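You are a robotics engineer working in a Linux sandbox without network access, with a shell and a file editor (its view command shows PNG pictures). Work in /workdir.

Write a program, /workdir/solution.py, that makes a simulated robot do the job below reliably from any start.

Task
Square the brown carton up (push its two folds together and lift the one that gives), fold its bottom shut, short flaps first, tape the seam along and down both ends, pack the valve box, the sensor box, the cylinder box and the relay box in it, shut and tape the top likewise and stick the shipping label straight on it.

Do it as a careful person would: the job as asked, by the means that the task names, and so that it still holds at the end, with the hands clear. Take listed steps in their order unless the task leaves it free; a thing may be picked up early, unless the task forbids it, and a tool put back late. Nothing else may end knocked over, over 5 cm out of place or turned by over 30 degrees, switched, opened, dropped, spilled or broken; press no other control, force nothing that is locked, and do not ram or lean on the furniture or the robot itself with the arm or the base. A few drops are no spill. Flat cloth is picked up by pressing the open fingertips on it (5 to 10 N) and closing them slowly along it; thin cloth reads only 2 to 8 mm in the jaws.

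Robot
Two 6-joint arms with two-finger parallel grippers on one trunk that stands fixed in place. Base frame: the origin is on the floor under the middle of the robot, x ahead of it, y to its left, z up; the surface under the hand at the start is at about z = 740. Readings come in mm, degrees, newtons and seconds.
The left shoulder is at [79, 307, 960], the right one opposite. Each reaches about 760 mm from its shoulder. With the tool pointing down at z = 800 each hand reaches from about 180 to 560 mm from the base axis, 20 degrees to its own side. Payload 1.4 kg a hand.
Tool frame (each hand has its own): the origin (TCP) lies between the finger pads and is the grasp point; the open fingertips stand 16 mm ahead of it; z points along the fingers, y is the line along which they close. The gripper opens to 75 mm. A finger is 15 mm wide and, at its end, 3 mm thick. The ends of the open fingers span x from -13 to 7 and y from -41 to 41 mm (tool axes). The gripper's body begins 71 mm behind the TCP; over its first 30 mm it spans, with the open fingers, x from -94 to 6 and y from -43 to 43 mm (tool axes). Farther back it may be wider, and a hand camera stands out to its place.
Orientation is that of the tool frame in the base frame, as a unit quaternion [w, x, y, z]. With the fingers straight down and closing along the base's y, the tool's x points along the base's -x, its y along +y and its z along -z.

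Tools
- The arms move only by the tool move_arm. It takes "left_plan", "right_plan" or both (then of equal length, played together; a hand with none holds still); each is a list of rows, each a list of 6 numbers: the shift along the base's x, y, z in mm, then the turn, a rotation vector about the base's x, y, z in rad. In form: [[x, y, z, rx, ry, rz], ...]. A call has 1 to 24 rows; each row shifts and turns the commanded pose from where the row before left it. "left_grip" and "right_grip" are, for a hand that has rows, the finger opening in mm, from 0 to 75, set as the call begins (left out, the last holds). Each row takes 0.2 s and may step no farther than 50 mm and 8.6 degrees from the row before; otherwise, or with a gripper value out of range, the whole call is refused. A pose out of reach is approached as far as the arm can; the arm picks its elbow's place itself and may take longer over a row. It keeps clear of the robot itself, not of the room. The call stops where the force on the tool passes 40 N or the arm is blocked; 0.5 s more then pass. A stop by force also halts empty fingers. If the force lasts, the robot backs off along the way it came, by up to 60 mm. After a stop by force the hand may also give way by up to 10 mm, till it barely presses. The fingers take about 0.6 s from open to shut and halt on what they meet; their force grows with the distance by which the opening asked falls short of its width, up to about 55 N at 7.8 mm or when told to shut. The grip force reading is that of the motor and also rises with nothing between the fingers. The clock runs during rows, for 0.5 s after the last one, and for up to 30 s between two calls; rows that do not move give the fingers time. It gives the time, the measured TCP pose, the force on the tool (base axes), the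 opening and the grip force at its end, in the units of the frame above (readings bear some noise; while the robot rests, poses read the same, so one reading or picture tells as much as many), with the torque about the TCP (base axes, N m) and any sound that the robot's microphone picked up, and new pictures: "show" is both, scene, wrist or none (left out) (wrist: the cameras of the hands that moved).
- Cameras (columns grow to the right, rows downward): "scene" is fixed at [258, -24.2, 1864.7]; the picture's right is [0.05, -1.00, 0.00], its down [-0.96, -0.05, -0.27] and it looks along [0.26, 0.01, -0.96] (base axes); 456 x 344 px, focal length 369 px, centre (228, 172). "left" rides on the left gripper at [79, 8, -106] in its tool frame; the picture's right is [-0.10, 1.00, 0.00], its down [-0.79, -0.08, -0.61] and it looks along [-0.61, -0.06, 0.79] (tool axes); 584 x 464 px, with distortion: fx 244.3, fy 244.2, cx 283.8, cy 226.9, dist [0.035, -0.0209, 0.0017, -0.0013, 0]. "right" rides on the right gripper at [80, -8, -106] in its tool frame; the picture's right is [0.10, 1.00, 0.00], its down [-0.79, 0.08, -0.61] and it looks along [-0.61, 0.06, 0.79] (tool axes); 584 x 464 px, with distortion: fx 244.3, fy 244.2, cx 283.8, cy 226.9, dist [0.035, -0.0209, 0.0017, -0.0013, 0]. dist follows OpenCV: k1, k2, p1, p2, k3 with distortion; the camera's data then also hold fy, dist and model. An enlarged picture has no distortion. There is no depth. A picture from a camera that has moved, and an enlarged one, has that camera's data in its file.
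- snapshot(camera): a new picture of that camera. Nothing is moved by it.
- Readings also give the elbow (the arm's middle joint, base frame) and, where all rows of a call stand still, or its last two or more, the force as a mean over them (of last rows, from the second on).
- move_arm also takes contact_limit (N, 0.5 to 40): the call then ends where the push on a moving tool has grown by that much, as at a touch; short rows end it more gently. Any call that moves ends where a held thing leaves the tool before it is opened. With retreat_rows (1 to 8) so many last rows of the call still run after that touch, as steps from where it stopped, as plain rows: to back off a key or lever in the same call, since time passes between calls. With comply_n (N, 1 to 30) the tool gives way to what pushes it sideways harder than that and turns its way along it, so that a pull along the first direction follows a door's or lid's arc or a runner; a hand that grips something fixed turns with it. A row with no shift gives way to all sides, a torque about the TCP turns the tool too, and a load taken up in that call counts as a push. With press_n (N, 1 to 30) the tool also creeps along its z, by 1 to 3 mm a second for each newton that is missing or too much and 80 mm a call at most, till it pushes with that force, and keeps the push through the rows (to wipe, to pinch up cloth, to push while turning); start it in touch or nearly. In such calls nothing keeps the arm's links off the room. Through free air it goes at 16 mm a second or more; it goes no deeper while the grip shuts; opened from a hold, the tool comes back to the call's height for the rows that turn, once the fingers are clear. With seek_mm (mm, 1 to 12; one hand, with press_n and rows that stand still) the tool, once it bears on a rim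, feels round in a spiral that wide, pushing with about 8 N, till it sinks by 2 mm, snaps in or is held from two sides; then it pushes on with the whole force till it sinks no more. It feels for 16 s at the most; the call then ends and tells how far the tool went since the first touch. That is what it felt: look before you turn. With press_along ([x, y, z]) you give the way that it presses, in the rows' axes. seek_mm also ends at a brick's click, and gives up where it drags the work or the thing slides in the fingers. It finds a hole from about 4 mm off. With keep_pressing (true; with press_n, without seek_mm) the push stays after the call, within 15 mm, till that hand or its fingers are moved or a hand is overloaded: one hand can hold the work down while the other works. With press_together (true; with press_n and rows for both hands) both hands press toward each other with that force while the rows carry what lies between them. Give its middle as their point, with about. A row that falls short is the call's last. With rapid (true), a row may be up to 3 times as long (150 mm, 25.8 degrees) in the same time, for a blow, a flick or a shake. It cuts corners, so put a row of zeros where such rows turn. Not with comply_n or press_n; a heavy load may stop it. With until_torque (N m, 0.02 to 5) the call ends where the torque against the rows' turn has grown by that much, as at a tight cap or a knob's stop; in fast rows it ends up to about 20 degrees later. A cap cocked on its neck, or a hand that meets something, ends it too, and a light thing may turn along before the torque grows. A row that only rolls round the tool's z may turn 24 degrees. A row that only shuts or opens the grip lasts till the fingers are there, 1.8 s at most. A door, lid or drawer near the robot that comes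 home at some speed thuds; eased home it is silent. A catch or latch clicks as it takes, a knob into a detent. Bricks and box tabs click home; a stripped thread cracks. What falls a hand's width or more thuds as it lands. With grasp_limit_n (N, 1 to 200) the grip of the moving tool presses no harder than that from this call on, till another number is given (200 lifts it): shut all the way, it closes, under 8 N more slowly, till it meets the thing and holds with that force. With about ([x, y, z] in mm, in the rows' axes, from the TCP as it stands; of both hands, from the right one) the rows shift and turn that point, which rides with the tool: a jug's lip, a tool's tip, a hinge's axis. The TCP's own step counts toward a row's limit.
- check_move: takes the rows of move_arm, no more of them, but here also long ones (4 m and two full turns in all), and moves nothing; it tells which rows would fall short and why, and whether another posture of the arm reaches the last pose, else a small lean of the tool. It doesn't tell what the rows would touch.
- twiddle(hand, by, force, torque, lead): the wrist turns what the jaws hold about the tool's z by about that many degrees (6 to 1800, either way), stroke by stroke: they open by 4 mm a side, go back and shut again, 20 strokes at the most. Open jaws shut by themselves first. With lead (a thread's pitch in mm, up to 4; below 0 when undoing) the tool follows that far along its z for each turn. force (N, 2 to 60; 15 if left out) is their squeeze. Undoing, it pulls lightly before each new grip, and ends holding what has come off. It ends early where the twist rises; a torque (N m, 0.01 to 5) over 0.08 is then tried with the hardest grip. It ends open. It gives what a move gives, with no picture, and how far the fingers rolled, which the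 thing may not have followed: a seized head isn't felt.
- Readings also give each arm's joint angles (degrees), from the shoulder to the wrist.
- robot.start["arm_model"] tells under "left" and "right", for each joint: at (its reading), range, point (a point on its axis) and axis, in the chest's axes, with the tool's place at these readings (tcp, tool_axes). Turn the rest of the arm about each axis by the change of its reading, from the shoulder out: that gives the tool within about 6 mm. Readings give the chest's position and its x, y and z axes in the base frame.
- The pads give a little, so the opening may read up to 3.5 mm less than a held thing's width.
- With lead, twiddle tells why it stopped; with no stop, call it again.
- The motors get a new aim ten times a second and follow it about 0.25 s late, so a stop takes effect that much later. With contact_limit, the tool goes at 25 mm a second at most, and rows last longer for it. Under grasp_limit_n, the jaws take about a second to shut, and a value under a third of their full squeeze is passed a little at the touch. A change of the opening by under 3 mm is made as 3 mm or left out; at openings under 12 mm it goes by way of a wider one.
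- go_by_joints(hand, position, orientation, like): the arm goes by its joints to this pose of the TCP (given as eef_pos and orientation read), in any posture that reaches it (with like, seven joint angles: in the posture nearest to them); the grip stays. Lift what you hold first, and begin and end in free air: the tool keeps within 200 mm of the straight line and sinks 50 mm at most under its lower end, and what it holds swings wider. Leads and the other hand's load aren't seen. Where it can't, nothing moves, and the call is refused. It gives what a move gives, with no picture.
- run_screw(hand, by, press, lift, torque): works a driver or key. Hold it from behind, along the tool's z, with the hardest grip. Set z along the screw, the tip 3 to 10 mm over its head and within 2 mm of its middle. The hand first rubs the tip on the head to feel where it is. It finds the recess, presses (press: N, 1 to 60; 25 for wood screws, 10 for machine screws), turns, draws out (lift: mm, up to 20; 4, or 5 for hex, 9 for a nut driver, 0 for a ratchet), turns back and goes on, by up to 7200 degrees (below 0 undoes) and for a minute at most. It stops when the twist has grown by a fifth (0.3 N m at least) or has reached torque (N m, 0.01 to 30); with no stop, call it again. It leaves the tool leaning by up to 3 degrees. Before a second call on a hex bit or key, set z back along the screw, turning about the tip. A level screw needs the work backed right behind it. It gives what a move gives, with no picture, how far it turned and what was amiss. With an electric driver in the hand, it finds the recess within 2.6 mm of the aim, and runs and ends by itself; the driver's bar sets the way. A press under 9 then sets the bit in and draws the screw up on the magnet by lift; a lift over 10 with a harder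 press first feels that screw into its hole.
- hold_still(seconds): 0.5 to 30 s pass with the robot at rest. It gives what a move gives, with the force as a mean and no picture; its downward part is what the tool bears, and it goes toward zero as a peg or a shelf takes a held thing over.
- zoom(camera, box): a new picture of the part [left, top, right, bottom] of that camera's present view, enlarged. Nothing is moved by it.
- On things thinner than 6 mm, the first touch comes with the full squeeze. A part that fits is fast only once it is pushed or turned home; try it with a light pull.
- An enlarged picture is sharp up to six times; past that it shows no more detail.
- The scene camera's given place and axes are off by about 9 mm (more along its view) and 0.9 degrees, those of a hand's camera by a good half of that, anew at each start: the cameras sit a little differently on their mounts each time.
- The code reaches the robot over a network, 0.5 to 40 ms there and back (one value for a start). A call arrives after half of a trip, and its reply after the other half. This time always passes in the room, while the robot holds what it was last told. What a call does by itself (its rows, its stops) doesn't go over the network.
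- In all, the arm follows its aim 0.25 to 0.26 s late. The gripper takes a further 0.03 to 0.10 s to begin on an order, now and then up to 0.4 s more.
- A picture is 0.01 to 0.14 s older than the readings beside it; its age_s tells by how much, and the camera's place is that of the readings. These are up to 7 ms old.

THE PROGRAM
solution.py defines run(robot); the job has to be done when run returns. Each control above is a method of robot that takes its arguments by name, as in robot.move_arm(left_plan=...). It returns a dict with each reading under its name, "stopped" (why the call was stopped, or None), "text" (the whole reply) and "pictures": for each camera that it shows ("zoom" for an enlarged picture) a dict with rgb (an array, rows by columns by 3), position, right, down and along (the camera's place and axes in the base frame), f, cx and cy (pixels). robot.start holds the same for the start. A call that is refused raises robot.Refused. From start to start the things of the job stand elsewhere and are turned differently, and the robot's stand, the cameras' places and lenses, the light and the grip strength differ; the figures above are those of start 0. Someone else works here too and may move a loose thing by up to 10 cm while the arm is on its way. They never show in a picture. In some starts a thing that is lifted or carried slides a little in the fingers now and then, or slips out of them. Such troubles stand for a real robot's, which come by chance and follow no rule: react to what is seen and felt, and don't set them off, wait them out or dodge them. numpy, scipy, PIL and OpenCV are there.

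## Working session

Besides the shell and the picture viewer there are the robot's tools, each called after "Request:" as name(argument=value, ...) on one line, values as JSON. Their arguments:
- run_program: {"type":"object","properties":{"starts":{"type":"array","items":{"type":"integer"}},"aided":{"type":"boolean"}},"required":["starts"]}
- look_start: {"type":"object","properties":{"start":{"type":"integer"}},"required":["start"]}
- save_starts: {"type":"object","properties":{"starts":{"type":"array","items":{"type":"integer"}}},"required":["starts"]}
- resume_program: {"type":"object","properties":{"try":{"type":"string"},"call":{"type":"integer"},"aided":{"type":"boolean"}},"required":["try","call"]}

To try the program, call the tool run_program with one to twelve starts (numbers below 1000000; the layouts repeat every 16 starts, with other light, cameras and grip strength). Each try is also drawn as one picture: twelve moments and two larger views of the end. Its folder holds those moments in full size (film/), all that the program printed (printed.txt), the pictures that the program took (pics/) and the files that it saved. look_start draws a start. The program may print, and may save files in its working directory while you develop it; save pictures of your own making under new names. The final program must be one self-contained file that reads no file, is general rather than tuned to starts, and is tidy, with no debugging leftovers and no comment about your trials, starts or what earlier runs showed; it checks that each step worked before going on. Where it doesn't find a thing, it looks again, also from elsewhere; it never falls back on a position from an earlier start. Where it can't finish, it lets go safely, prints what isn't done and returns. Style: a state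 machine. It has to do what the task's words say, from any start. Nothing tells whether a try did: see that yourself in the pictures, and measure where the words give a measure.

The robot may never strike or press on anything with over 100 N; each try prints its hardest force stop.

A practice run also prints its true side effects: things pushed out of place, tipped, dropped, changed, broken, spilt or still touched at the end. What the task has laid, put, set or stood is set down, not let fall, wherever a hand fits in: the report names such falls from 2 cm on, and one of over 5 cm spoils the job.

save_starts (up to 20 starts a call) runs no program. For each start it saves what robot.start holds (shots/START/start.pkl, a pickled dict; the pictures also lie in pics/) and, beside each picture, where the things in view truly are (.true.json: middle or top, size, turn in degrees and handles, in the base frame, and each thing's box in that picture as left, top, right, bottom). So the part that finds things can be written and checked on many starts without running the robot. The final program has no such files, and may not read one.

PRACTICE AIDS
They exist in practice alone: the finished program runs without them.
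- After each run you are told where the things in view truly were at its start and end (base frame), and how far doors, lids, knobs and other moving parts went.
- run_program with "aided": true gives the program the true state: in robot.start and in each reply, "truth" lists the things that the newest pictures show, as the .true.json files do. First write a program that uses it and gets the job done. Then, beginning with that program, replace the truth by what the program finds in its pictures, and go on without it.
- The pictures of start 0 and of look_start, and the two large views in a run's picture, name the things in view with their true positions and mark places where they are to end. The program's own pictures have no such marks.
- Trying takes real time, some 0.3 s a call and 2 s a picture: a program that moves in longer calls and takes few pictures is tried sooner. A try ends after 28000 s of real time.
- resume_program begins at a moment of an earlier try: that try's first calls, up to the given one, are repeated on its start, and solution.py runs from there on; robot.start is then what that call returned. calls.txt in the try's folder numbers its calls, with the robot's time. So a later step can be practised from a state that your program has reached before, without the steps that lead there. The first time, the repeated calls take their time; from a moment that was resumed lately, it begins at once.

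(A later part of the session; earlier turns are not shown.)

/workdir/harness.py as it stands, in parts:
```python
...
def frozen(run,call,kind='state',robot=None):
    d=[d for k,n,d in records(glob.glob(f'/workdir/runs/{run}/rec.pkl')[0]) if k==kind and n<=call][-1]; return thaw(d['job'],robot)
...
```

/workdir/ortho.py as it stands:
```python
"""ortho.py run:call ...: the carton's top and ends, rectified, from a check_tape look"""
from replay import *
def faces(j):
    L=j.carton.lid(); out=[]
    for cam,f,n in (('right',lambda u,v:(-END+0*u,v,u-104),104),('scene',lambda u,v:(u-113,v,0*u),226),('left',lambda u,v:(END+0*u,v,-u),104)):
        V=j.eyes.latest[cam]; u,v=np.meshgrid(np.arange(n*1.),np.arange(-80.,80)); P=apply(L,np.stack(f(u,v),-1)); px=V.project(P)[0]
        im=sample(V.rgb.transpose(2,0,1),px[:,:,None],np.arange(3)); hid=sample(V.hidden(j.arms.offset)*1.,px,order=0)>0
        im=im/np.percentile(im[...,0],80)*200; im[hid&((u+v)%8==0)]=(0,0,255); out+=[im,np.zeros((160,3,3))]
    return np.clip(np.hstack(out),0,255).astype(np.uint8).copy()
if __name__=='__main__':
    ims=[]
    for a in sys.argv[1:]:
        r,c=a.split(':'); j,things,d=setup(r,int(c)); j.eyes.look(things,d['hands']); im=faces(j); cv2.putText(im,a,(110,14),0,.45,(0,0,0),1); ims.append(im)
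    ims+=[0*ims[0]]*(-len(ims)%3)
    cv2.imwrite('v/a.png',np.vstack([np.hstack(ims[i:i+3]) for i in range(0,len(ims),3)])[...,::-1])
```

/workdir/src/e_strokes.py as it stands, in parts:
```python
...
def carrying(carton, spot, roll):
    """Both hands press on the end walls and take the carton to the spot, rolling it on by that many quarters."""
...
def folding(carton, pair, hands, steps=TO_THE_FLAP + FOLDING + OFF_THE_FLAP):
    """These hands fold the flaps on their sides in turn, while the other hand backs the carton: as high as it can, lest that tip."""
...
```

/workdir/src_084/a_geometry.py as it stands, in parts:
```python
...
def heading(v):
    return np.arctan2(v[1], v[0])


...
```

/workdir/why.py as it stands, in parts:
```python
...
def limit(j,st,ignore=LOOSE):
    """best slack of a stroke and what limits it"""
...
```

```bash
cd /workdir && cat src/c_things.py
```

```text
from b_arms import *
# ---------------------------------------------------------------- the things

HALF_LENGTH, HALF_WIDTH, HALF_HEIGHT, BOARD, FLAP = 110.0, 75.0, 52.4, 3.4, 76.2
HINGE = {"left": 47.2, "right": 47.2, "front": 50.6, "back": 50.6}
TOP, BOTTOM = 1, -1
SHORT, LONG = ("left", "right"), ("front", "back")
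SPRUNG = {SHORT: 58.0, LONG: 48.0}  # the angle to which a folded flap springs back
FLAPS = list(itertools.product(HINGE, (TOP, BOTTOM)))
BOXES = {"valve box": ("blue", 85, 45, 36), "sensor box": ("yellow", 80, 36, 28),
         "cylinder box": ("white", 125, 34, 32), "relay box": ("green", 50, 40, 34)}
ROLLER, ROLLER_RADIUS = vec(141, -50, 0), 12.5
LABEL = vec(52, 32, 0.2)
CHEST = ("chest", pose(vec(0, 0, 680)), vec(155, 450, 200))
MAST = ("mast", pose(vec(-45, 0, 1200)), vec(45, 45, 320))


class Part(NamedTuple):
    """A block, or a drum round its z."""
    name: str
    colour: str
    pose: np.ndarray
    half: np.ndarray
    drum: bool = False


class Thing:
    """What is known of a thing: its pose, the angles of its moving parts and, in a hand, its pose in the tool frame."""
    name, balance, height = "", ZERO, 0.0
    range_x, grain, turns = (180, 820), 8.0, range(-180, 180, 8)  # where and how finely it is searched for
    stands_out_to, hollow = np.inf, 0.0
    swivel, flop = 8.0, 1.0  # by how many degrees it may turn between the fingers, and bend across them

    def __init__(self):
        self.T, self.angles = None, np.zeros(0)
        self.hand, self.grasp = None, None
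        self.dropped, self.perch = False, 0.0  # the height of what it has fallen on
        self.home, self.borrowed = None, False

    @property
    def p(self):
        return self.T[:3, 3]

    @property
    def yaw(self):
        return heading(self.T[:3, 0])

    @property
    def at_home(self):
        return self.home is not None and span(self.T, self.home, 40, 25) < 1

    @property
    def place(self):
        """Where it is put back if it is taken now."""
        return self.home if self.at_home else self.T

    def at(self, T):
        twin = copy.copy(self)
        twin.T, twin.angles = T, self.angles.copy()
        return twin

    def become(self, twin):
        vars(self).update(vars(twin))

    def bent(self, changes):
        twin = self.at(self.T)
        twin.angles += changes
        return twin

    def play(self):
        """How far its angles may be from what is believed."""
        return self.angles

    def shapes(self):
        """How it may look by now, each led by a cost."""
        return [(0, self)]

    def slipped(self):
        """How else it may sit in the fingers by now, each led by a cost."""
        for shift, notches in itertools.product((ZERO, 14 * UP, 14 * AHEAD, -14 * AHEAD), range(-2, 3)):
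            twin = self.at(self.T)
            twin.grasp = turned(shifted(self.grasp, shift), notches * rad(self.swivel) * LEFTWARD, TIP)
            yield 0.01 * abs(notches), twin

    def at_rest(self):
        """Its pose, set level on the table; of one not yet found, across the middle of the table."""
        xy, yaw = ((450, -100), np.pi / 2) if self.T is None else (self.p[:2], self.yaw)
        return pose(vec(*xy, TABLE + self.perch + self.height), rz(yaw))

    def parts(self):
        raise NotImplementedError

    def blocks(self):
        return [(f"{self.name} {part.name}", self.T @ part.pose, part.half) for part in self.parts()]

    def balls(self):
        """Its shape in its own frame, as balls (x, y, z, radius)."""
        found = []
        for part in self.parts():
            radius = max(part.half.min(), 12)
            rows = [np.linspace(-1, 1, len(fractions(h / radius - 0.2))) * max(h - radius, 0) for h in part.half]
            found += [[*p, 1.15 * radius] for p in apply(part.pose, list(itertools.product(*rows)))]
        return np.array(found)


class Carton(Thing):
    """x runs to the left wall, y to the back wall, z to the top; the angles are the walls' and then the flaps'."""
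    name, grain, turns, hollow = "carton", 12.0, range(-90, 90, 5), 55.0

    def __init__(self):
        super().__init__()
        self.angles, self.pushed, self.taped = rad([2.0] + [0.0] * len(FLAPS)), False, frozenset()

    @property
    def squareness(self):
        return deg(self.angles[0])

    @property
    def quarters(self):
        """How it is rolled: 0 upright, 1 on its front wall, 2 bottom up, 3 on its back wall."""
        return round(np.arctan2(self.T[2, 1], self.T[2, 2]) / (np.pi / 2)) % 4

    @property
    def upper(self):
        return BOTTOM if self.quarters == 2 else TOP

    def wall_at(self, pair, hand):
        """The wall of this pair that is on that hand's side; the far one counts as the left hand's."""
        return pair[(hand == "right") != (pair == LONG and self.upper == BOTTOM)]

    def flap(self, wall, end):
        return deg(self.angles[1 + FLAPS.index((wall, end))])

    def set_flaps(self, walls, end, degrees):
        self.angles[[1 + FLAPS.index((wall, end)) for wall in walls]] = rad(degrees)

    def parts(self):
        c, s = np.cos(self.angles[0]), np.sin(self.angles[0])
        walls = {"left": (HALF_LENGTH * AHEAD, vec(s, c, 0), HALF_WIDTH), "right": (-HALF_LENGTH * AHEAD, vec(-s, -c, 0), HALF_WIDTH),
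                 "front": (HALF_WIDTH * vec(c, -s, 0), -LEFTWARD, HALF_LENGTH), "back": (HALF_WIDTH * vec(-c, s, 0), LEFTWARD, HALF_LENGTH)}
        parts = []
        for wall, (middle, out, half) in walls.items():
            plate = pose(middle + out * BOARD / 2, np.column_stack([cross(UP, out), UP, out]))
            parts.append(Part(f"{wall} wall", "brown", plate, vec(half, HINGE[wall], BOARD / 2)))
            for end in (TOP, BOTTOM):
                R = rx(-end * rad(self.flap(wall, end)))
                swung = pose(end * (HINGE[wall] * LEFTWARD + FLAP / 2 * R[:, 1]), R)
                parts.append(Part(f"{wall} flap {end}", "brown", plate @ swung, vec(half - 3, FLAP / 2, BOARD / 2)))
        return parts

    def bent(self, changes):
        twin = self.opened(self.squareness + deg(changes[0]))
        twin.angles[1:] += changes[1:]
        return twin

    def play(self):
        if self.squareness < 4:
            return rad([0.2] + [0.5] * len(FLAPS))
        loose = [end == self.upper and end not in self.taped for _, end in FLAPS]
        return rad([2 if self.taped else 10] + [3 if self.flap(*flap) < 20 else 7 if free else 0.2 for flap, free in zip(FLAPS, loose)])

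    def shapes(self):
        if self.quarters == 1 and self.flap("left", BOTTOM) < 30:
            return [(0, self.opened(degrees)) for degrees in (2, 14, 30, 45, 60, 75, 90) if self.pushed or degrees == 2]
        sprung = self.at(self.T)
        sprung.set_flaps(LONG, self.upper, min(self.flap("front", self.upper), SPRUNG[LONG]))
        sprung.taped -= {self.upper}
        tipped = [(0.08, self.at(self.resting(self.p, self.yaw, self.quarters + roll))) for roll in (-1, 1) if self.flap("left", TOP) < 30]
        return [(0, self), (0.02, sprung), *tipped]

    def at_rest(self):
        T = super().at_rest()
        return self.resting(T[:3, 3], heading(T[:3, 0]), 1 if self.T is None else self.quarters)

    def resting(self, xy, yaw, quarters, lift=0.0):
        """Its pose there, so rolled, with its lowest edge that far over the table."""
        roll = quarters * np.pi / 2
        depth = max(HALF_HEIGHT * np.cos(roll), -(HINGE["front"] + FLAP) * np.cos(roll))
        depth += (HALF_WIDTH * np.sin(self.angles[0]) + BOARD) * abs(np.sin(roll))
        return pose(vec(xy[0], xy[1], TABLE + depth + lift), rz(yaw) @ rx(roll))

    def flight(self, spot, roll=1):
        """Its poses from here to the spot, rolling on by that many quarters."""
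        swing = wrap(heading(spot[:3, 0]) - self.yaw)
        steps = [(t, 14 * roll) for t in np.linspace(0, 1, 7)] + [(1, -4)]
        return [self.resting(self.p + t * (spot[:3, 3] - self.p), self.yaw + t * swing, self.quarters + t * roll, lift) for t, lift in steps]

    def opened(self, degrees):
        """The carton on the same front wall, with its short walls raised so far."""
        def front(angle):
            return HALF_WIDTH * vec(np.cos(angle), -np.sin(angle), 0)
        twin = self.at(self.T @ pose(front(self.angles[0]) - front(rad(degrees))))
        twin.angles[0] = rad(degrees)
        return twin

    def lid(self):
        """The work frame in the middle of its upper end."""
        return pose(self.p + HALF_HEIGHT * UP, rz(self.yaw))

    def fold(self):
        """The work frame on the table under its left fold, while it lies on its front wall."""
        p = self.p + (HALF_LENGTH + HALF_WIDTH * np.cos(self.angles[0])) * self.T[:3, 0]
        return pose(vec(p[0], p[1], TABLE), rz(self.yaw))


class Box(Thing):
    """Once it is packed, stowed is its pose in the frame of the carton's lid."""
    squeeze, weight, grain, turns, swivel = 25, 0.9, 6.0, range(-90, 90, 10), 22.0

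    def __init__(self, name):
        super().__init__()
        self.name, self.colour, self.half = name, BOXES[name][0], vec(*BOXES[name][1:]) / 2
        self.stowed = None

    @property
    def width(self):
        return 2 * self.half[1]

    @property
    def height(self):
        return self.half[2]

    def parts(self):
        if self.colour == "white":
            return [Part("top", "white", pose(self.half * UP), vec(*self.half[:2], 0.2)), Part("sides", "", pose(), self.half)]
        return [Part("", self.colour, pose(), self.half)]

    def shapes(self):
        """On its base; after a fall also on its side or its end."""
        for cost, order in ((0, [0, 1, 2]), (0.04, [0, 2, 1]), (0.08, [1, 2, 0]))[:3 if self.dropped else 1]:
            twin = self.at(self.T)
            twin.half = np.sort(self.half)[::-1][order]
            yield cost, twin.at(twin.at_rest())

    def hold(self, x):
        return vec(x, 0, max(self.half[2] - 7, 25 - self.half[2]))

    def holds(self):
        """Where the TCP may take it, the best first."""
        return [self.hold(x) for x in (0, -20, 20) if abs(x) < self.half[0] - 15]


class Gun(Thing):
    """x runs from the handle to the roller; it lies with z up."""
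    name, squeeze, weight, width, balance = "tape gun", 200, 4.2, 24.0, vec(15, 0, 0)
    height = 29.0

    def parts(self):
        return [Part("roll", "orange", pose(vec(37, 9.5, 0)), vec(53, 53, 24), True),
                Part("hub", "red", pose(vec(37, 9.5, 24)), vec(37, 37, 0.5), True),
                Part("handle", "red", pose(vec(-89, -17, 0)), vec(63, 10.5, 14.5)),
                Part("roller", "dark", pose(ROLLER), vec(ROLLER_RADIUS, ROLLER_RADIUS, 26), True),
                Part("blade", "", pose(vec(112, -28, 0)), vec(20, 9, 27))]

    def holds(self):
        return [vec(-64, -17, -6), vec(-85, -17, -6)]


class Feeder(Thing):
    """x runs from the label's free end to the back; the angles tell how far the label lies aside (in 100 mm) and askew."""
    name, height = "feeder", 37.4

    def __init__(self):
        super().__init__()
        self.angles, self.loaded = np.zeros(3), True

    def play(self):
        return vec(0.02, 0.04, 0.07)

    def offered(self):
        return pose(vec(100 * self.angles[0] - 31, 100 * self.angles[1], self.height + LABEL[2]), rz(self.angles[2]))

    def parts(self):
        return [Part("label", "white", self.offered(), LABEL)] * self.loaded + [Part("body", "dark", pose(vec(2, 0, 0)), vec(55, 60, self.height))]


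class Board(Thing):
    """The picture board that leans at the back of the table; its origin is the middle of its foot, and y points to the robot."""
    name, range_x, grain, turns = "board", (540, 900), 7.0, range(-14, 15, 2)
    stands_out_to = 90.0
    lean = pose(R=rx(rad(15)))

    def parts(self):
        return [Part("", "white", self.lean @ pose(vec(0, 0, 200)), vec(212, 0.5, 200))]

    def blocks(self):
        return [("board", self.T @ self.lean @ pose(vec(0, -50, 200)), vec(225, 50, 200))]


class Label(Thing):
    """x runs away from its free end."""
    name, weight, width, height, flop = "label", 0.0, 0.0, 2 * HALF_HEIGHT, 6.0

    def parts(self):
        return [Part("", "white", pose(), LABEL)]


class World:
    """The things and the table's near and left edges."""

    def __init__(self):
        self.carton, self.gun, self.feeder, self.label, self.board = Carton(), Gun(), Feeder(), Label(), Board()
        self.boxes = [Box(name) for name in BOXES]
        self.things = [self.carton, self.gun, self.feeder, self.label, *self.boxes]
        self.near, self.left = 0.0, 0.0

    def known(self):
        return [thing for thing in self.things if thing.T is not None]

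    def held(self, hand):
        return next((thing for thing in self.things if thing.hand == hand), None)

    def before_board(self, points):
        return self.board.T is None or apply(inv(self.board.T), points)[:, 1] > 10

    def blocks(self):
        blocks = [("table", pose(vec(700, 0, TABLE - 100)), vec(520, 1500, 100)), CHEST, MAST]
        return blocks + [block for thing in [self.board, *self.things] if thing.T is not None and not thing.hand for block in thing.blocks()]
```

```bash
cd /workdir && ./py ortho.py 086_start6:241 086_start12:217 086_start13:213 086_start6:545 086_start12:586 086_start13:576 086_start14:217 086_start15:210 086_start7:238 086_start14:534; ./lg 086_start13 160 178 | cut -c1-170; ./lg 086_start13 536 542 | cut -c1-170
```

```text
 [160] approach t224 L lag[4 1 2] F[1 0 0] g0.0 | (436,-161,866) y129 roll180 sq87 lb99 rb97 fb47 bb48
 [161] approach t226 L lag[4 3 3] F[0 1 1] g59.8 
 [164] look l cpu0.5 carton (437,-158,867) y130 roll-180 sq87 lb99 rb94 fb45 bb47 err [1.3 3.5 0.9] [-0.3 -0.1 0.6] 404/420;
 [165] hold_flaps_shut t228 L lag[6 -5 12] F[0 0 -4] g59.8 | (435,-162,866) y129 roll180 sq87 lb99 rb97 fb65 bb69
 [166] hold_flaps_shut t230 L lag[8 -10 7] F[2 -2 -18] g29.4 | (434,-162,866) y129 roll180 sq87 lb99 rb97 fb90 bb90
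 [169] tape t240 R lag[-1 -1 4] F[0 0 1] g21.7 roller goal[-151 0 -58] true[-144 -6 -56] | (435,-162,866) y129 roll180 sq87 lb99 rb97 fb90 bb90
 reconsider tape gun 0.74 same 
 [173] look lr cpu6.3 carton (434,-156,866) y129 roll-180 sq87 lb99 rb94 fb91 bb90 err [-0.2 6.4 0.2] [-0.1 0 0.2] 407/433; tape gun (573,-318,996) y126 err [2.8 3.7 -0.9
 [174] tape t249 R lag[1 1 3] F[0 0 1] g21.7 roller goal[-151 0 -58] true[-145 -1 -59] | (435,-162,866) y129 roll-180 sq87 lb99 rb97 fb90 bb90
 [175] !move_arm: heard: rip, rip
 [175] tape t253 R lag[7 -2 2] F[0 1 -8] g21.7 roller goal[-93 0 13] true[-85 4 12] | (435,-162,866) y129 roll180 sq87 lb99 rb97 fb90 bb90
 [176] tape t255 R lag[-2 7 3] F[0 1 -7] g21.7 roller goal[-70 0 13] true[-72 1 12] 
 [177] !move_arm: heard: rip
 [177] tape t256 R lag[-5 9 2] F[0 1 -8] g21.7 roller goal[-37 -2 13] true[-43 -1 12] 
 [178] !move_arm: heard: rip
 [178] tape t257 R lag[-6 8 2] F[-1 0 -6] g21.7 roller goal[-10 -2 13] true[-18 -3 12] | (435,-163,866) y129 roll-180 sq87 lb99 rb97 fb90 bb90
 [537] look lr cpu5.6 carton (446,-155,792) y126 roll0 sq87 lb99 rb94 fb91 bb90 lt94 rt92 ft91 bt89 err [0.2 6.7 -0.2] [-0.1 -0.3 0.6] 453/484; tape gun (566,-327,916) y1
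 [538] tape t760 R lag[3 0 3] F[0 0 0] g21.7 roller goal[-151 0 -58] true[-144 -11 -58] | (446,-162,792) y126 roll0 sq87 lb90 rb90 fb91 bb90 lt100 rt102 ft91 bt91
 [539] !move_arm: heard: rip, snap, rip, rip
 [539] tape t764 R lag[13 0 3] F[2 2 -9] g21.7 roller goal[-93 0 12] true[-82 -3 12] 
 [540] tape t766 R lag[2 8 4] F[1 1 -8] g21.7 roller goal[-70 0 12] true[-73 -6 13] 
 [541] !move_arm: heard: rip
 [541] tape t767 R lag[0 10 3] F[1 1 -8] g21.7 roller goal[-38 -4 12] true[-44 -12 13] 
 [542] !move_arm: heard: rip
 [542] tape t768 R lag[1 9 3] F[0 1 -7] g21.7 roller goal[-11 -5 13] true[-16 -10 12] 
```

View /workdir/v/a.png

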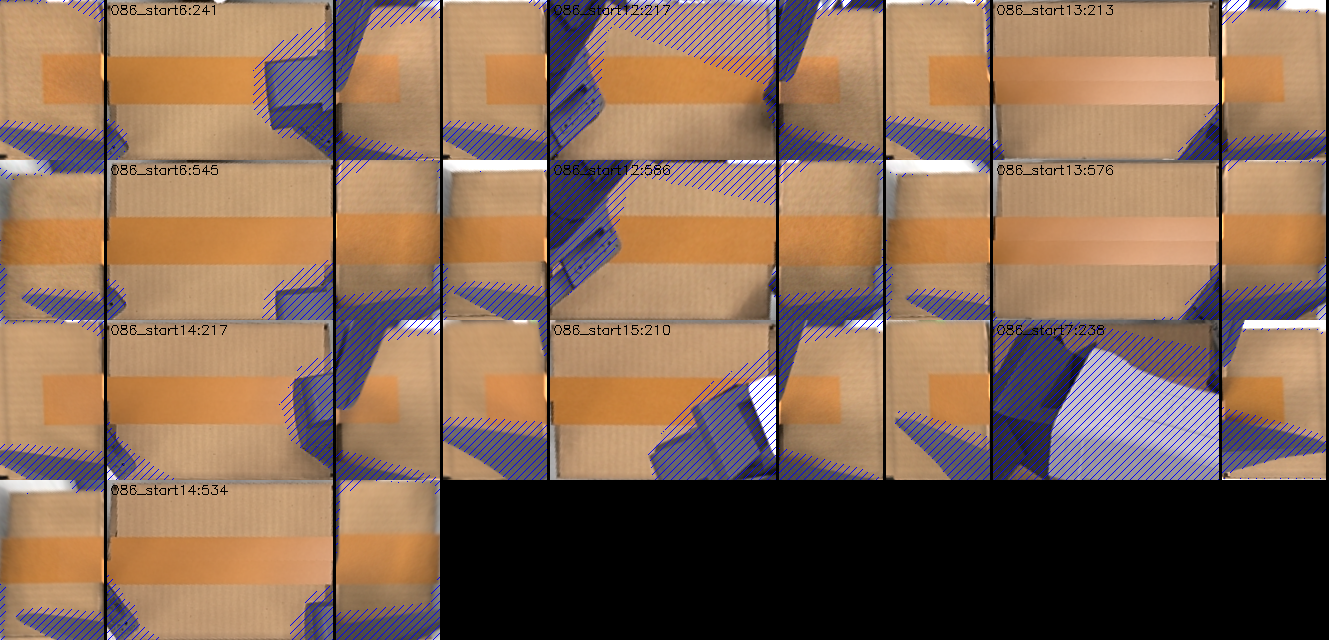

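```bash
cd /workdir && cat why.py; cat dry.py; cat src/b_arms.py
```

```text
from dry import *
def limit(j,st,ignore=LOOSE):
    """best slack of a stroke and what limits it"""
    room=j.mover.room(st,ignore); b=-1e9; bo=None
    for _,*o in st.options:
        s=j.mover.slack(st,o,room,b)
        if s>b: b,bo=s,o
    W=st.ways(bo); c=[]
    for k in range(max(map(len,W.values()))):
        both=[]
        for h,w in W.items():
            q,m=ik(h,w[min(k,len(w)-1)].pose); c.append((2*deg(m),f'{h[0]}{k}:J{np.minimum(q-Q_LOW,Q_HIGH-q).argmin()+1 if np.minimum(q-Q_LOW,Q_HIGH-q).min()<=m+1e-6 else "reach"}'))
            B=st.balls(h,q); both.append(B); g=block_gaps(room.poses,room.halves,B); g[room.touched,:18]=np.inf; i,n=np.unravel_index(g.argmin(),g.shape); c.append((g.min(),f'{h[0]}{k}:b{n}-{room.names[i]}'))
        both+=list(st.rest)
        if len(both)==2:
            a,d=both; g=norm(a[:,None,:3]-d[None,:,:3],axis=2)-a[:,None,3]-d[None,:,3]-10; i,n=np.unravel_index(g.argmin(),g.shape); c.append((g.min(),f'{k}:b{i}-b{n}'))
    return f'{b:.0f}({min(c)[1]})'
def job(n):
    w=world(n); A=FakeArms(); A.world=w; return Job(A,w,FakeEyes(w,A))
S=lambda x,y,a: pose(vec(x,y,740),rz(rad(a)))
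"""offline dry run of the job with perfect arms and eyes"""
import sys,time,pickle; sys.path.insert(0,'/workdir/src')
import g_job as J
from g_job import *
from facts import *
np.set_printoptions(precision=0,suppress=True,linewidth=200)
def soft(c,m):
    if not c and m.startswith(('no ','cannot','the carton stands')) and 'tape came' not in m: raise Trouble(m)
J.require=soft
class Robot:
    class Refused(Exception): pass
class FakeArms(Arms):
    def __init__(s):
        s.robot=Robot(); s.offset={h:np.zeros(6) for h in SIDE}; s.lead=dict(s.offset); s.trim=dict(s.offset); s.weight={h:(0,ZERO) for h in SIDE}
        s.goal={'left':Push(frame(vec(295,410,1000),-UP,x=-AHEAD)),'right':Push(frame(vec(322,-229,955),-UP,x=-AHEAD))}; s.sent={h:ik(h,s.aim(h))[0] for h in SIDE}; s.g={h:75 for h in SIDE}; s.t=0; s.n=0; s.heard='rip snap'
    def q(s,h): return ik(h,s.aim(h))[0]
    def opening(s,h):
        t=s.world.held(h); return max(s.g[h],t.width if t else 0)
    def play(s,paths,grip=None,rapid=False,**o):
        for h,p in paths.items():
            for g in p: s.sent[h]=s.command(h,as_push(g))
        s.g.update(grip or {}); n=max(map(len,paths.values())); s.t+=.2*n+.55*(1+n//24)+(.8 if o else 0); s.n+=1
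    def wait(s,t=.5): s.t+=t
    def grip(s,*a): return Arms.grip(s,*a) or 6
class FakeEyes:
    def __init__(s,w,A): s.w,s.A,s.n=w,A,0
    def look(s,things,hands=(),reach=0,**k):
        s.n+=1+len(hands)
        for t in s.w.things:
            if t.hand: t.T=s.A.now(t.hand)@t.grasp
        return []
    def __getattr__(s,n): return lambda *a,**k: True
def world(n):
    w=World(); T=pickle.load(open('/workdir/layouts.pkl','rb'))[n]; T.setdefault('brown carton',dict(centre=[480,-250,742],yaw=-100))
    P=lambda t,d=0: pose(t['centre'],rz(rad(t['yaw']+d)))
    for b in w.boxes: b.T=P(T[b.name])
    c=P(T['brown carton'],180); w.carton.T=w.carton.resting(apply(c,vec(-75,0,0)),heading(c[:3,0]),1)
    w.feeder.T=P(T['shipping label'],90)@pose(vec(31,0,-37.6))
    fixtures(w,n); return w
def go(n,verbose=False):
    w=world(n); A=FakeArms(); A.world=w; E=FakeEyes(w,A); j=Job(A,w,E); out=[]; t0=time.process_time()
    def xy(T): return f'({T[0,3]:.0f},{T[1,3]:.0f},{deg(heading(T[:3,0])):.0f})'
    while j.state and len(out)<70:
        name=j.state.__name__; t=time.process_time(); s=A.t; j.step=(name,j.end,len(j.packed)); j.visits[j.step]+=1
        try: j.state=j.state()
        except Trouble as e:
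            out.append(f'!!{name}: {e}')
            if verbose: import traceback; traceback.print_exc()
            break
        out.append(name)
        if verbose: print(name,f'cpu {time.process_time()-t:.1f} sim {A.t-s:.1f}',[o for o in (j.chosen or []) if np.ndim(o)==0])
    c=Counter(out)
    print(n,*[k[0]+xy(getattr(j,k+'_spot')) for k in ('flat','open','standing','taping','packing') if getattr(j,k+'_spot') is not None],f"pack {c['pack']-5} gun {c['fetch_gun']-2}/{c['return_gun']-1} sim {A.t:.0f} calls {A.n} pics {E.n} cpu {time.process_time()-t0:.0f}",out[-1],flush=True)
    return j
if __name__=='__main__':
    ns=[int(a) for a in sys.argv[1:]] or range(16)
    if len(ns)==1: go(ns[0],True)
    else:
        import multiprocessing as mp
        def f(n): go(n)
        with mp.get_context('fork').Pool(2) as p: p.map(f,ns,1)
from a_geometry import *
# ---------------------------------------------------------------- the arms

SIDE = {"left": 1.0, "right": -1.0}
OTHER = {"left": "right", "right": "left"}
NOMINAL_BASE = {hand: vec(60, 300 * side, 960) for hand, side in SIDE.items()}
BASE = dict(NOMINAL_BASE)  # set right as the cameras learn where the arms truly stand
Q_LOW = rad([-148, -88, 2, -88, 2, -118])
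Q_HIGH = rad([173, 118, 175, 88, 178, 118])
UPPER, FORE, FORE_BEND, WRIST = 264.0, np.hypot(245, 60), np.arctan2(60, 245), 74.0
TCP_OFFSET = vec(44, 0, 166.3)
TOOL_AT_ZERO = ry(np.pi / 2)
TIP = vec(0, 0, 16)
STIFFNESS = vec(80, 80, 80, 10, 10, 10)  # N m per rad
FRICTION_LAG = rad([0.2, 0.75, 0.65, 0.62, 0.44, 0.4])


def chain(hand, q):
    """Elbow, two wrist points and the tool pose for six joint angles."""
    s = SIDE[hand]
    R = rz(-s * q[0])
    shoulder = BASE[hand] + 20 * R[:, 0]
    R = R @ ry(q[1])
    elbow = shoulder + UPPER * R[:, 2]
    R = R @ ry(q[2] - np.pi / 2)
    wrist = elbow + R @ vec(245, 0, 60)
    R = R @ ry(q[3])
    knuckle = wrist + WRIST * R[:, 0]
    R = R @ rz(s * (q[4] - np.pi / 2)) @ rx(-s * q[5]) @ TOOL_AT_ZERO
    return elbow, wrist, knuckle, pose(knuckle + R @ TCP_OFFSET, R)


def fk(hand, q):
    return chain(hand, q)[-1]


def ik(hand, T):
    """Joint angles for a tool pose, and their distance (rad) from the nearest limit; below 0 is out of reach."""
    s = SIDE[hand]
    w = T[:3, 3] - T[:3, :3] @ TCP_OFFSET - BASE[hand]
    swing = heading(w)
    M = rz(-swing) @ T[:3, :3] @ TOOL_AT_ZERO.T
    pitch = wrap(np.arctan2(-M[2, 0], M[0, 0]) - np.pi / 2) + np.pi / 2
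    yaw = np.arcsin(min(1, max(-1, M[1, 0])))
    roll = np.arctan2(-M[1, 2], M[1, 1])
    r = np.hypot(w[0], w[1]) - 20 - WRIST * np.cos(pitch)
    z = w[2] + WRIST * np.sin(pitch)
    c = (r * r + z * z - UPPER ** 2 - FORE ** 2) / (2 * UPPER * FORE)
    bend = np.arccos(min(1, max(-1, c)))
    lean = np.arctan2(r, z) - np.arctan2(FORE * np.sin(bend), UPPER + FORE * np.cos(bend))
    elbow = bend + FORE_BEND
    q = vec(-s * swing, lean, elbow, pitch - lean - elbow + np.pi / 2, np.pi / 2 + s * yaw, -s * roll)
    return q, min((q - Q_LOW).min(), (Q_HIGH - q).min(), 0.5 * (bend - 0.25) if c < 1 else 0.875 - c)


def joint_twists(hand, q):
    """How the hand moves (shift of the origin, turn) per rad of each joint."""
    s = SIDE[hand]
    elbow, wrist, knuckle, T = chain(hand, q)
    base, R = BASE[hand], rz(-s * q[0])
    axes = [-s * UP, R[:, 1], R[:, 1], R[:, 1], s * cross(knuckle - wrist, R[:, 1]) / WRIST, -s * T[:3, 2]]
    return np.hstack([np.cross([base, base + 20 * R[:, 0], elbow, wrist, knuckle, knuckle], axes), axes]).T


def jacobian(hand, q, point):
    """Motion (mm per rad of each joint) of a point given in the tool frame."""
    twists = joint_twists(hand, q)
    return twists[:3] + np.cross(twists[3:].T, apply(fk(hand, q), point)).T


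def fingertips(p, z, x=None, y=None):
    """The tool pose that has the fingertips at p."""
    return frame(p, z, x, y) @ pose(-TIP)


class Push(NamedTuple):
    """A tool pose, with the force that a point of the tool is to exert there."""
    pose: np.ndarray
    force: np.ndarray = ZERO
    at: np.ndarray = TIP


def as_push(goal):
    return goal if isinstance(goal, Push) else Push(goal)


def placed(W, way):
    return [Push(W @ goal.pose, W[:3, :3] @ goal.force, goal.at) for goal in map(as_push, way)]


class Arms:
    """Drives the soft arms, allowing for their joints' offsets, give and friction."""

    def __init__(self, robot):
        BASE.update(NOMINAL_BASE)
        self.robot = robot
        self.offset = {h: np.zeros(6) for h in SIDE}
        self.lead = {h: np.zeros(6) for h in SIDE}
        self.weight = {h: (0.0, ZERO) for h in SIDE}
        self.reply = robot.start
        self.sent, self.goal = {}, {}
        for hand in SIDE:
            self.start_afresh(hand)

    def reading(self, hand):
        w, x, y, z = self.reply[hand + "_orientation"]
        return pose(self.reply[hand + "_eef_pos"], Rotation.from_quat([x, y, z, w]).as_matrix())

    def angles(self, hand):
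        return rad(np.delete(self.reply[hand + "_joint angles"], 2))

    def q(self, hand):
        return self.angles(hand) + self.offset[hand]

    def now(self, hand):
        return fk(hand, self.q(hand))

    def tip(self, hand):
        return apply(self.now(hand), TIP)

    def opening(self, hand):
        return self.reply[hand + "_opening"]

    def pinching(self, hand):
        return self.opening(hand) > 1 and self.reply[hand + "_finger_force"] > 5

    def aim(self, hand):
        return self.goal[hand].pose

    def lag(self, hand):
        """What the hand's working point falls short of its goal."""
        goal = self.goal[hand]
        return apply(goal.pose, goal.at) - apply(self.now(hand), goal.at)

    def start_afresh(self, hand):
        """Takes it that the hand, free of outside force, has got to where it was told."""
        self.sent[hand] = ik(hand, shifted(self.reading(hand), BASE[hand] - NOMINAL_BASE[hand]))[0] + self.lead[hand]
        self.ease(hand)

    def ease(self, hand):
        self.goal[hand] = Push(self.now(hand))

    def give(self, hand, q, force, at):
        """How far the joints give under that force."""
        return jacobian(hand, q, at).T @ force / 1000 / STIFFNESS

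    def allowance(self, hand, q):
        newtons, at = self.weight[hand]
        return self.give(hand, q, newtons * UP, at) + self.lead[hand] - self.offset[hand]

    def exerted(self, hand, at=TIP):
        """The force that this point of the tool exerts, from how far the joints have given."""
        q = self.q(hand)
        given = self.sent[hand] - self.allowance(hand, q) - q
        return np.linalg.lstsq(np.array([self.give(hand, q, e, at) / FRICTION_LAG for e in np.eye(3)]).T, given / FRICTION_LAG, rcond=None)[0]

    def command(self, hand, goal):
        """The joint angles to ask for, so that the tool gets to the goal."""
        q, margin = ik(hand, goal.pose)
        before, margin_before = ik(hand, self.aim(hand))
        require(margin > min(margin_before, 0) - 0.05, f"the {hand} arm cannot reach")
        self.lead[hand] = np.clip(self.lead[hand] + 8 * (q - before), -FRICTION_LAG, FRICTION_LAG)
        self.goal[hand] = goal
        q = np.clip(q + self.give(hand, q, goal.force, goal.at) + self.allowance(hand, q), Q_LOW, Q_HIGH)
        q[2] = max(q[2], FORE_BEND + 0.2)
        return q

    def play(self, paths, grip=None, rapid=False, **options):
        """Plays goals, a row for each, both hands in step."""
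        limit = (90, 24) if rapid else (49, 8.4)
        rows = {h: [] for h in paths}
        sent, kept = dict(self.sent), (dict(self.goal), dict(self.lead))
        try:
            for k in range(max(map(len, paths.values()))):
                asked = {h: self.command(h, as_push(path[min(k, len(path) - 1)])) for h, path in paths.items()}
                legs = {h: (fk(h, sent[h]), fk(h, asked[h])) for h in paths}
                n = len(fractions(max(span(*leg, *limit) for leg in legs.values())))
                for h, (A, B) in legs.items():
                    rows[h] += [(np.r_[B[:3, 3] - A[:3, 3], turn_between(A, B)] / n).tolist()] * n
                sent.update(asked)
        except Trouble:
            self.goal, self.lead = kept
            raise
        self.sent = sent
        options.update({h + "_grip": float(opening) for h, opening in (grip or {}).items()}, **({"rapid": True} if rapid else {}))
        self.heard = ""
        for first in range(0, max(map(len, rows.values())), 24):
            self.reply = self.robot.move_arm(**{h + "_plan": r[first:first + 24] for h, r in rows.items()}, **options)
            text = self.reply["text"]
            self.heard += "".join(line for line in text.splitlines() if line.startswith("heard"))
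            if self.reply["stopped"] or "out of reach" in text:
                for hand in paths:
                    self.lead[hand] = np.zeros(6)
                    self.start_afresh(hand)
                raise Trouble(f"the arm was stopped ({self.reply['stopped'] or 'out of reach'})")

    def move(self, goals, mm=30, degrees=6, **options):
        """Moves straight through the goals, by about that much a row."""
        goals = {h: [as_push(g) for g in (way if isinstance(way, list) else [way])] for h, way in goals.items()}
        paths = {h: [self.goal[h]] for h in goals}
        for k in range(max(map(len, goals.values()))):
            legs = {h: (paths[h][-1], way[min(k, len(way) - 1)]) for h, way in goals.items()}
            steps = max(max(span(a.pose, b.pose, mm, degrees), norm(b.force - a.force) / 5) for a, b in legs.values())
            for h, (a, b) in legs.items():
                at = b.at if b.force.any() else a.at
                paths[h] += [Push(blend(a.pose, b.pose, t), a.force + t * (b.force - a.force), at) for t in fractions(steps)[:-1]] + [b]
        self.play({h: path[1:] for h, path in paths.items()}, **options)

    def grip(self, hand, opening, newtons=200):
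        self.play({hand: [self.goal[hand]]}, {hand: opening}, grasp_limit_n=newtons)
        return self.opening(hand)

    def wait(self, seconds=0.5):
        self.reply = self.robot.hold_still(seconds=seconds)
```

```bash
cd /workdir && cat > t.py <<'E'
from why import *
from harness import frozen
xy=lambda T: f'({T[0,3]:.0f},{T[1,3]:.0f},{deg(heading(T[:3,0])):.0f})'
def spots(j): print(*[k[0]+xy(getattr(j,k+'_spot')) for k in ('flat','open','standing','taping','packing')],'carton',xy(j.carton.T))
j=frozen('086_start4',103); spots(j); print(j.folded,[limit(j,folding(j.carton,SHORT,[h]),()) for h in SIDE])
j=frozen('086_start7',123); spots(j); print(limit(j,folding(j.carton,LONG,SIDE),()),limit(j,folding(j.carton,LONG,SIDE)),deg(j.carton.angles))
j=frozen('086_start7',132); spots(j); print(limit(j,folding(j.carton,LONG,SIDE),()),limit(j,folding(j.carton,LONG,SIDE)),deg(j.carton.angles))
for r,c in (('086_start7',238),('086_start15',210)):
    j=frozen(r,c); spots(j); print(limit(j,carrying(j.carton,j.standing_spot,1),()),limit(j,carrying(j.carton,j.spot,0),()))
for s in (6,12,13,14):
    j=frozen(f'086_start{s}',150); spots(j)
E
./py t.py; W=200 ./ctx 086_start6 9 3 1;  W=200 ./ctx 086_start13 9 3 1; W=200 ./ctx 086_start12 9 10 1
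```

```text
f(414,-210,89) o(405,-210,92) s(410,-230,118) t(430,-190,128) p(430,-230,112) carton (417,-225,122)
{'left'} ['19(r1:b19-card)', '-38(r0:J4)']
f(485,-120,82) o(450,-110,92) s(470,-130,118) t(470,-150,131) p(470,-230,112) carton (470,-150,126)
-30(l0:Jreach) -30(l0:Jreach) [86.7  1.  93.7  0.4 94.   0.3 -1.8  0.8 -1.1]
f(485,-120,82) o(450,-110,92) s(470,-130,118) t(470,-150,131) p(470,-230,112) carton (463,-149,131)
13(l10:b30-card) 13(l10:b30-card) [87.4 -0.7 93.3  0.2 96.2  0.5 -1.3  0.1 -1.1]
f(485,-120,82) o(450,-110,92) s(470,-130,118) t(470,-150,131) p(470,-230,112) carton (486,-148,146)
-73(r0:Jreach) -73(r0:Jreach)
f(438,-84,95) o(450,-70,92) s(430,-130,118) t(450,-150,128) p(440,-230,112) carton (474,-150,146)
-54(r0:Jreach) -54(r0:Jreach)
f(383,-153,92) o(375,-150,92) s(400,-210,118) t(430,-170,125) p(440,-230,112) carton (430,-170,120)
f(457,-203,84) o(420,-210,92) s(410,-230,118) t(440,-190,128) p(440,-230,120) carton (440,-190,123)
f(438,-71,96) o(450,-70,92) s(430,-130,118) t(450,-150,131) p(440,-230,112) carton (450,-150,126)
f(435,-69,91) o(435,-70,92) s(430,-130,118) t(450,-150,128) p(440,-230,112) carton (450,-150,123)
== [45] slide t83 wall99 pics11
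== [45] square t83 wall99 pics11
 [46] approach t87 L lag[1 2 0] F[0 1 1] g0.0 R lag[-4 0 -2] F[0 0 -1] g10.4 
 [50] look lr cpu0.7 carton (388,-338,747) y92 roll90 sq2 err [-2.4 -3.8 0.3] [0 -0.1 -0.5] 389/389;
 [51] feel_for_folds t90 L lag[3 -3 1] F[0 0 -4] g0.0 R lag[1 -2 0] F[0 0 -4] g0.0 
 [52] feel_for_folds t91 R lag[6 -7 4] F[0 -1 1] g0.0 
 [53] feel_for_folds t92 L lag[2 1 -1] F[0 -4 -5] g0.0 R lag[2 -3 3] F[0 4 2] g0.0 | (393,-317,747) y92 roll90 sq2 
 [55] square t101 L lag[2 -13 12] F[0 -7 -2] g0.0 R lag[-56 94 -10] F[-3 17 -7] g0.0 | (419,-279,821) y102 roll91 sq2 
 [56] square t105 L lag[3 -2 5] F[1 -1 0] g0.0 R lag[-1 -2 1] F[0 0 0] g0.0 | (393,-308,746) y92 roll90 sq2 
!! square: the carton did not give
 [57] back_off t106 L lag[1 0 0] F[0 -1 0] g0.0 R lag[-2 0 -1] F[0 0 0] g0.0 
 [58] back_off t107 L lag[1 0 2] F[0 0 0] g0.0 
 [59] back_off t108 R lag[0 -1 1] F[0 0 1] g0.0 
== [247] pack t362 wall362 pics61
 [248] approach t367 L lag[1 1 -1] F[0 0 -2] g64.8 R lag[1 0 -1] F[0 0 -1] g0.0 
 [249] approach t368 R lag[3 0 0] F[0 0 0] g74.5 
 [252] look r cpu0.5 valve box (379,11,758) y61 err [-0.8 4.5 -0.3] [0 0 0.8] 47/47;
 [253] take t371 R lag[1 0 -1] F[0 0 0] g74.5 
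 [254] grip t374 R lag[3 2 4] F[0 0 2] g44.8 
 [255] take t375 R lag[1 1 4] F[0 0 1] g44.8 
 [256] !move_arm: stopped in row 7 (right hand): the held thing left the tool; the commanded pose is now the measured one
 [256] approach t377 R lag[0 0 0] F[0 0 -1] g23.1 
!! pack: the arm was stopped (stopped in row 7 (right hand): the held thing left the tool; the commanded pose is now the measured one)
 [257] back_off t378 L lag[0 0 0] F[0 0 -1] g64.8 R lag[-1 0 1] F[0 0 1] g6.3 
 [258] let_go t379 R lag[-1 0 1] F[0 0 0] g36.4 
 [259] back_off t380 R lag[0 0 1] F[-1 0 1] g36.4 
 [251] let_go t384 L lag[3 -2 2] F[0 0 0] g64.7 
 [252] set_down t385 L lag[0 -1 1] F[0 0 0] g64.7 
== [252] pack t385 wall402 pics64
 [253] approach t391 L lag[2 1 0] F[0 0 0] g64.7 R lag[0 -1 -2] F[0 0 -1] g0.0 
 [254] approach t392 R lag[1 0 -1] F[0 0 0] g74.9 
 [257] look r cpu0.5 valve box (402,-34,758) y149 err [5.5 -1 0.2] [0 0 -1] 47/48;
 [258] take t395 R lag[3 1 1] F[0 0 -1] g74.9 
 [259] grip t398 R lag[4 0 3] F[0 0 -1] g44.9 
 [260] take t399 R lag[3 0 3] F[0 0 0] g44.9 
!! pack: no clear route for the arm
 [261] back_off t400 L lag[2 1 0] F[0 0 1] g64.7 R lag[1 0 0] F[0 0 -1] g44.9 
 [262] back_off t401 R lag[3 1 4] F[0 0 0] g44.9 
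 [266] look lr cpu0.7 carton (431,-236,792) y116 roll0 sq88 lb93 rb91 fb90 bb91 err [4 -2.4 -0.1] [0.1 0 -1.1] 333/337;
 [267] park t404 L lag[1 1 2] F[0 0 2] g64.7 
 [270] look r cpu0.5 valve box (398,-34,889) y150 err [6 -1 0.3] [0 0 -0.5] 47/54;
 [271] set_down t407 R lag[2 1 4] F[0 0 1] g44.9 
 [272] set_down t408 R lag[2 0 -1] F[1 0 -3] g44.9 
 [273] let_go t409 R lag[1 1 0] F[0 0 0] g65.0 
 [274] set_down t410 R lag[1 1 3] F[0 0 0] g65.0 
 [275] park t415 R lag[3 0 0] F[1 0 3] g65.0 | (426,-234,792) y117 roll0 sq87 lb93 rb91 fb90 bb91
```

```bash
cd /workdir && for r in runs/08[456]_start* runs/079_*; do r=${r#runs/}; ./lg $r | grep -E "square t[0-9]+ L.*sq1[1-4][0-9]" | sed "s/^/$r/" | cut -c1-150 | tr '\n' ' '; ./lg $r | grep -A2 -E "square t[0-9]+ L.*sq1[1-4][0-9]" | grep -o "sq[0-9]*" | sed -n 2p; done; grep -c "did not give" runs/08[456]_start*/printed.txt runs/079*/printed.txt | grep -v ":0"
```

```text
084_start0 [56] square t96 L lag[-1 -2 5] F[0 -3 0] g0.0 R lag[3 -1 1] F[0 4 -3] g0.0 | (448,-115,808) y90 roll89 sq135 lt3 sq135
084_start10 [46] square t77 L lag[-3 -3 2] F[-1 -3 0] g0.0 R lag[4 1 3] F[0 4 -2] g0.0 | (453,-115,810) y91 roll88 sq133 lt3 sq133
084_start11 [50] square t86 L lag[-12 -12 9] F[0 -7 -1] g0.0 R lag[-4 6 -1] F[-1 6 -4] g0.0 | (428,-188,803) y95 roll90 sq135  sq135
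084_start4 [45] square t81 L lag[-3 -2 3] F[0 -2 1] g0.0 R lag[4 -1 -2] F[0 4 -3] g0.0 | (372,-156,810) y100 roll88 sq135 lt4 sq135
084_start5 [33] square t62 L lag[-1 -5 4] F[0 -5 -1] g0.0 R lag[-2 2 -1] F[0 4 -2] g0.0 | (446,-118,813) y88 roll90 sq135  sq135
084_start7 [42] square t67 L lag[-2 -4 4] F[-1 -4 0] g0.0 R lag[3 3 4] F[1 4 -2] g0.0 | (459,-153,811) y91 roll89 sq131 lt3 sq131
084_start8 [57] square t96 L lag[2 -3 8] F[0 -3 1] g0.3 R lag[6 -1 -4] F[0 4 -3] g0.0 | (453,-123,807) y91 roll90 sq135 lt3 sq135
085_start12 [44] square t83 L lag[0 3 -6] F[0 -2 0] g0.0 R lag[4 3 -2] F[1 6 -5] g0.0 | (372,-222,815) y91 roll89 sq135 lt5 sq135
085_start13 [64] square t95 L lag[3 0 5] F[0 -2 0] g0.0 R lag[3 1 -3] F[1 4 -3] g0.0 | (450,-125,809) y92 roll89 sq135 lt3 sq135
085_start14 [32] square t56 L lag[-1 -5 7] F[0 -5 0] g0.0 R lag[3 4 3] F[0 5 -2] g0.0 | (443,-113,809) y91 roll89 sq128 lt3 sq128
085_start15 [44] square t76 L lag[3 -3 7] F[0 -3 0] g0.0 R lag[4 -3 -3] F[0 4 -4] g0.0 | (460,-122,807) y91 roll89 sq135 lt3 sq135
085_start4 [45] square t81 L lag[-4 -2 2] F[0 -3 1] g0.0 R lag[4 -1 -1] F[0 4 -3] g0.0 | (371,-176,811) y101 roll88 sq135 lt4 sq135
085_start6 [64] square t109 L lag[-6 -4 3] F[0 -6 1] g0.0 R lag[5 -2 -2] F[0 4 -3] g0.0 | (380,-193,810) y89 roll89 sq135 lt3 sq135
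085_start7 [38] square t66 L lag[-1 -1 3] F[-1 -2 1] g0.0 R lag[5 0 2] F[0 4 -2] g0.0 | (462,-157,810) y91 roll89 sq135 lt2 sq135
086_start12 [49] square t93 L lag[-9 -5 2] F[-1 -5 -1] g0.0 R lag[0 5 -2] F[0 6 -4] g0.0 | (427,-261,811) y88 roll89 sq133  sq133
086_start13 [49] square t75 L lag[4 -1 7] F[0 -3 1] g0.0 R lag[4 -3 -5] F[1 4 -4] g0.0 | (450,-124,807) y92 roll89 sq135 lt3 sq135
086_start14 [54] square t86 L lag[1 -4 6] F[0 -4 0] g0.0 R lag[4 -4 -1] F[0 3 -3] g0.0 | (441,-118,807) y91 roll89 sq135 lt3 sq135
086_start15 [44] square t76 L lag[0 -2 5] F[0 -3 1] g0.0 R lag[2 0 -1] F[0 4 -4] g0.0 | (460,-123,809) y90 roll90 sq135 lt3 sq135
086_start4 [45] square t80 L lag[-11 -10 5] F[-1 -5 -1] g0.0 R lag[2 11 0] F[0 7 -4] g0.0 | (421,-259,808) y88 roll90 sq126  sq126
086_start6 [78] square t134 L lag[2 -1 6] F[0 -2 2] g0.0 R lag[5 -5 -8] F[1 4 -5] g0.0 | (380,-197,808) y91 roll88 sq135 lt2 sq135
086_start7 [38] square t64 L lag[-5 -10 8] F[-1 -6 0] g0.0 R lag[4 10 3] F[0 7 -4] g0.0 | (465,-158,807) y86 roll90 sq125  086_start7 [52] square t99 L lag[3 0 7] F[0 -2 1] g0.0 R lag[4 -3 -6] F[0 4 -4] g0.0 | (460,-162,803) y90 roll88 sq135 lt2 sq125
079_start1 [44] square t68 L lag[-2 -4 3] F[-1 -4 0] g0.0 R lag[4 1 4] F[0 4 -2] g0.0 | (455,-112,810) y91 roll89 sq133 lt3 sq133
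079_start2 [32] square t52 L lag[0 -3 4] F[-1 -3 0] g0.0 R lag[3 -1 1] F[0 4 -3] g0.0 | (460,-120,809) y92 roll89 sq135 lt3 sq135
079_start3 [30] square t62 L lag[-6 -10 6] F[0 -7 -2] g0.0 R lag[1 9 4] F[1 7 -4] g0.0 | (447,-129,805) y90 roll90 sq132  sq132
079_start9 [56] square t87 L lag[3 -2 7] F[0 -3 1] g0.0 R lag[4 -2 -4] F[0 4 -3] g0.0 | (436,-126,807) y91 roll89 sq135 lt3 sq135
runs/086_start14/printed.txt:1
runs/086_start6/printed.txt:1
```

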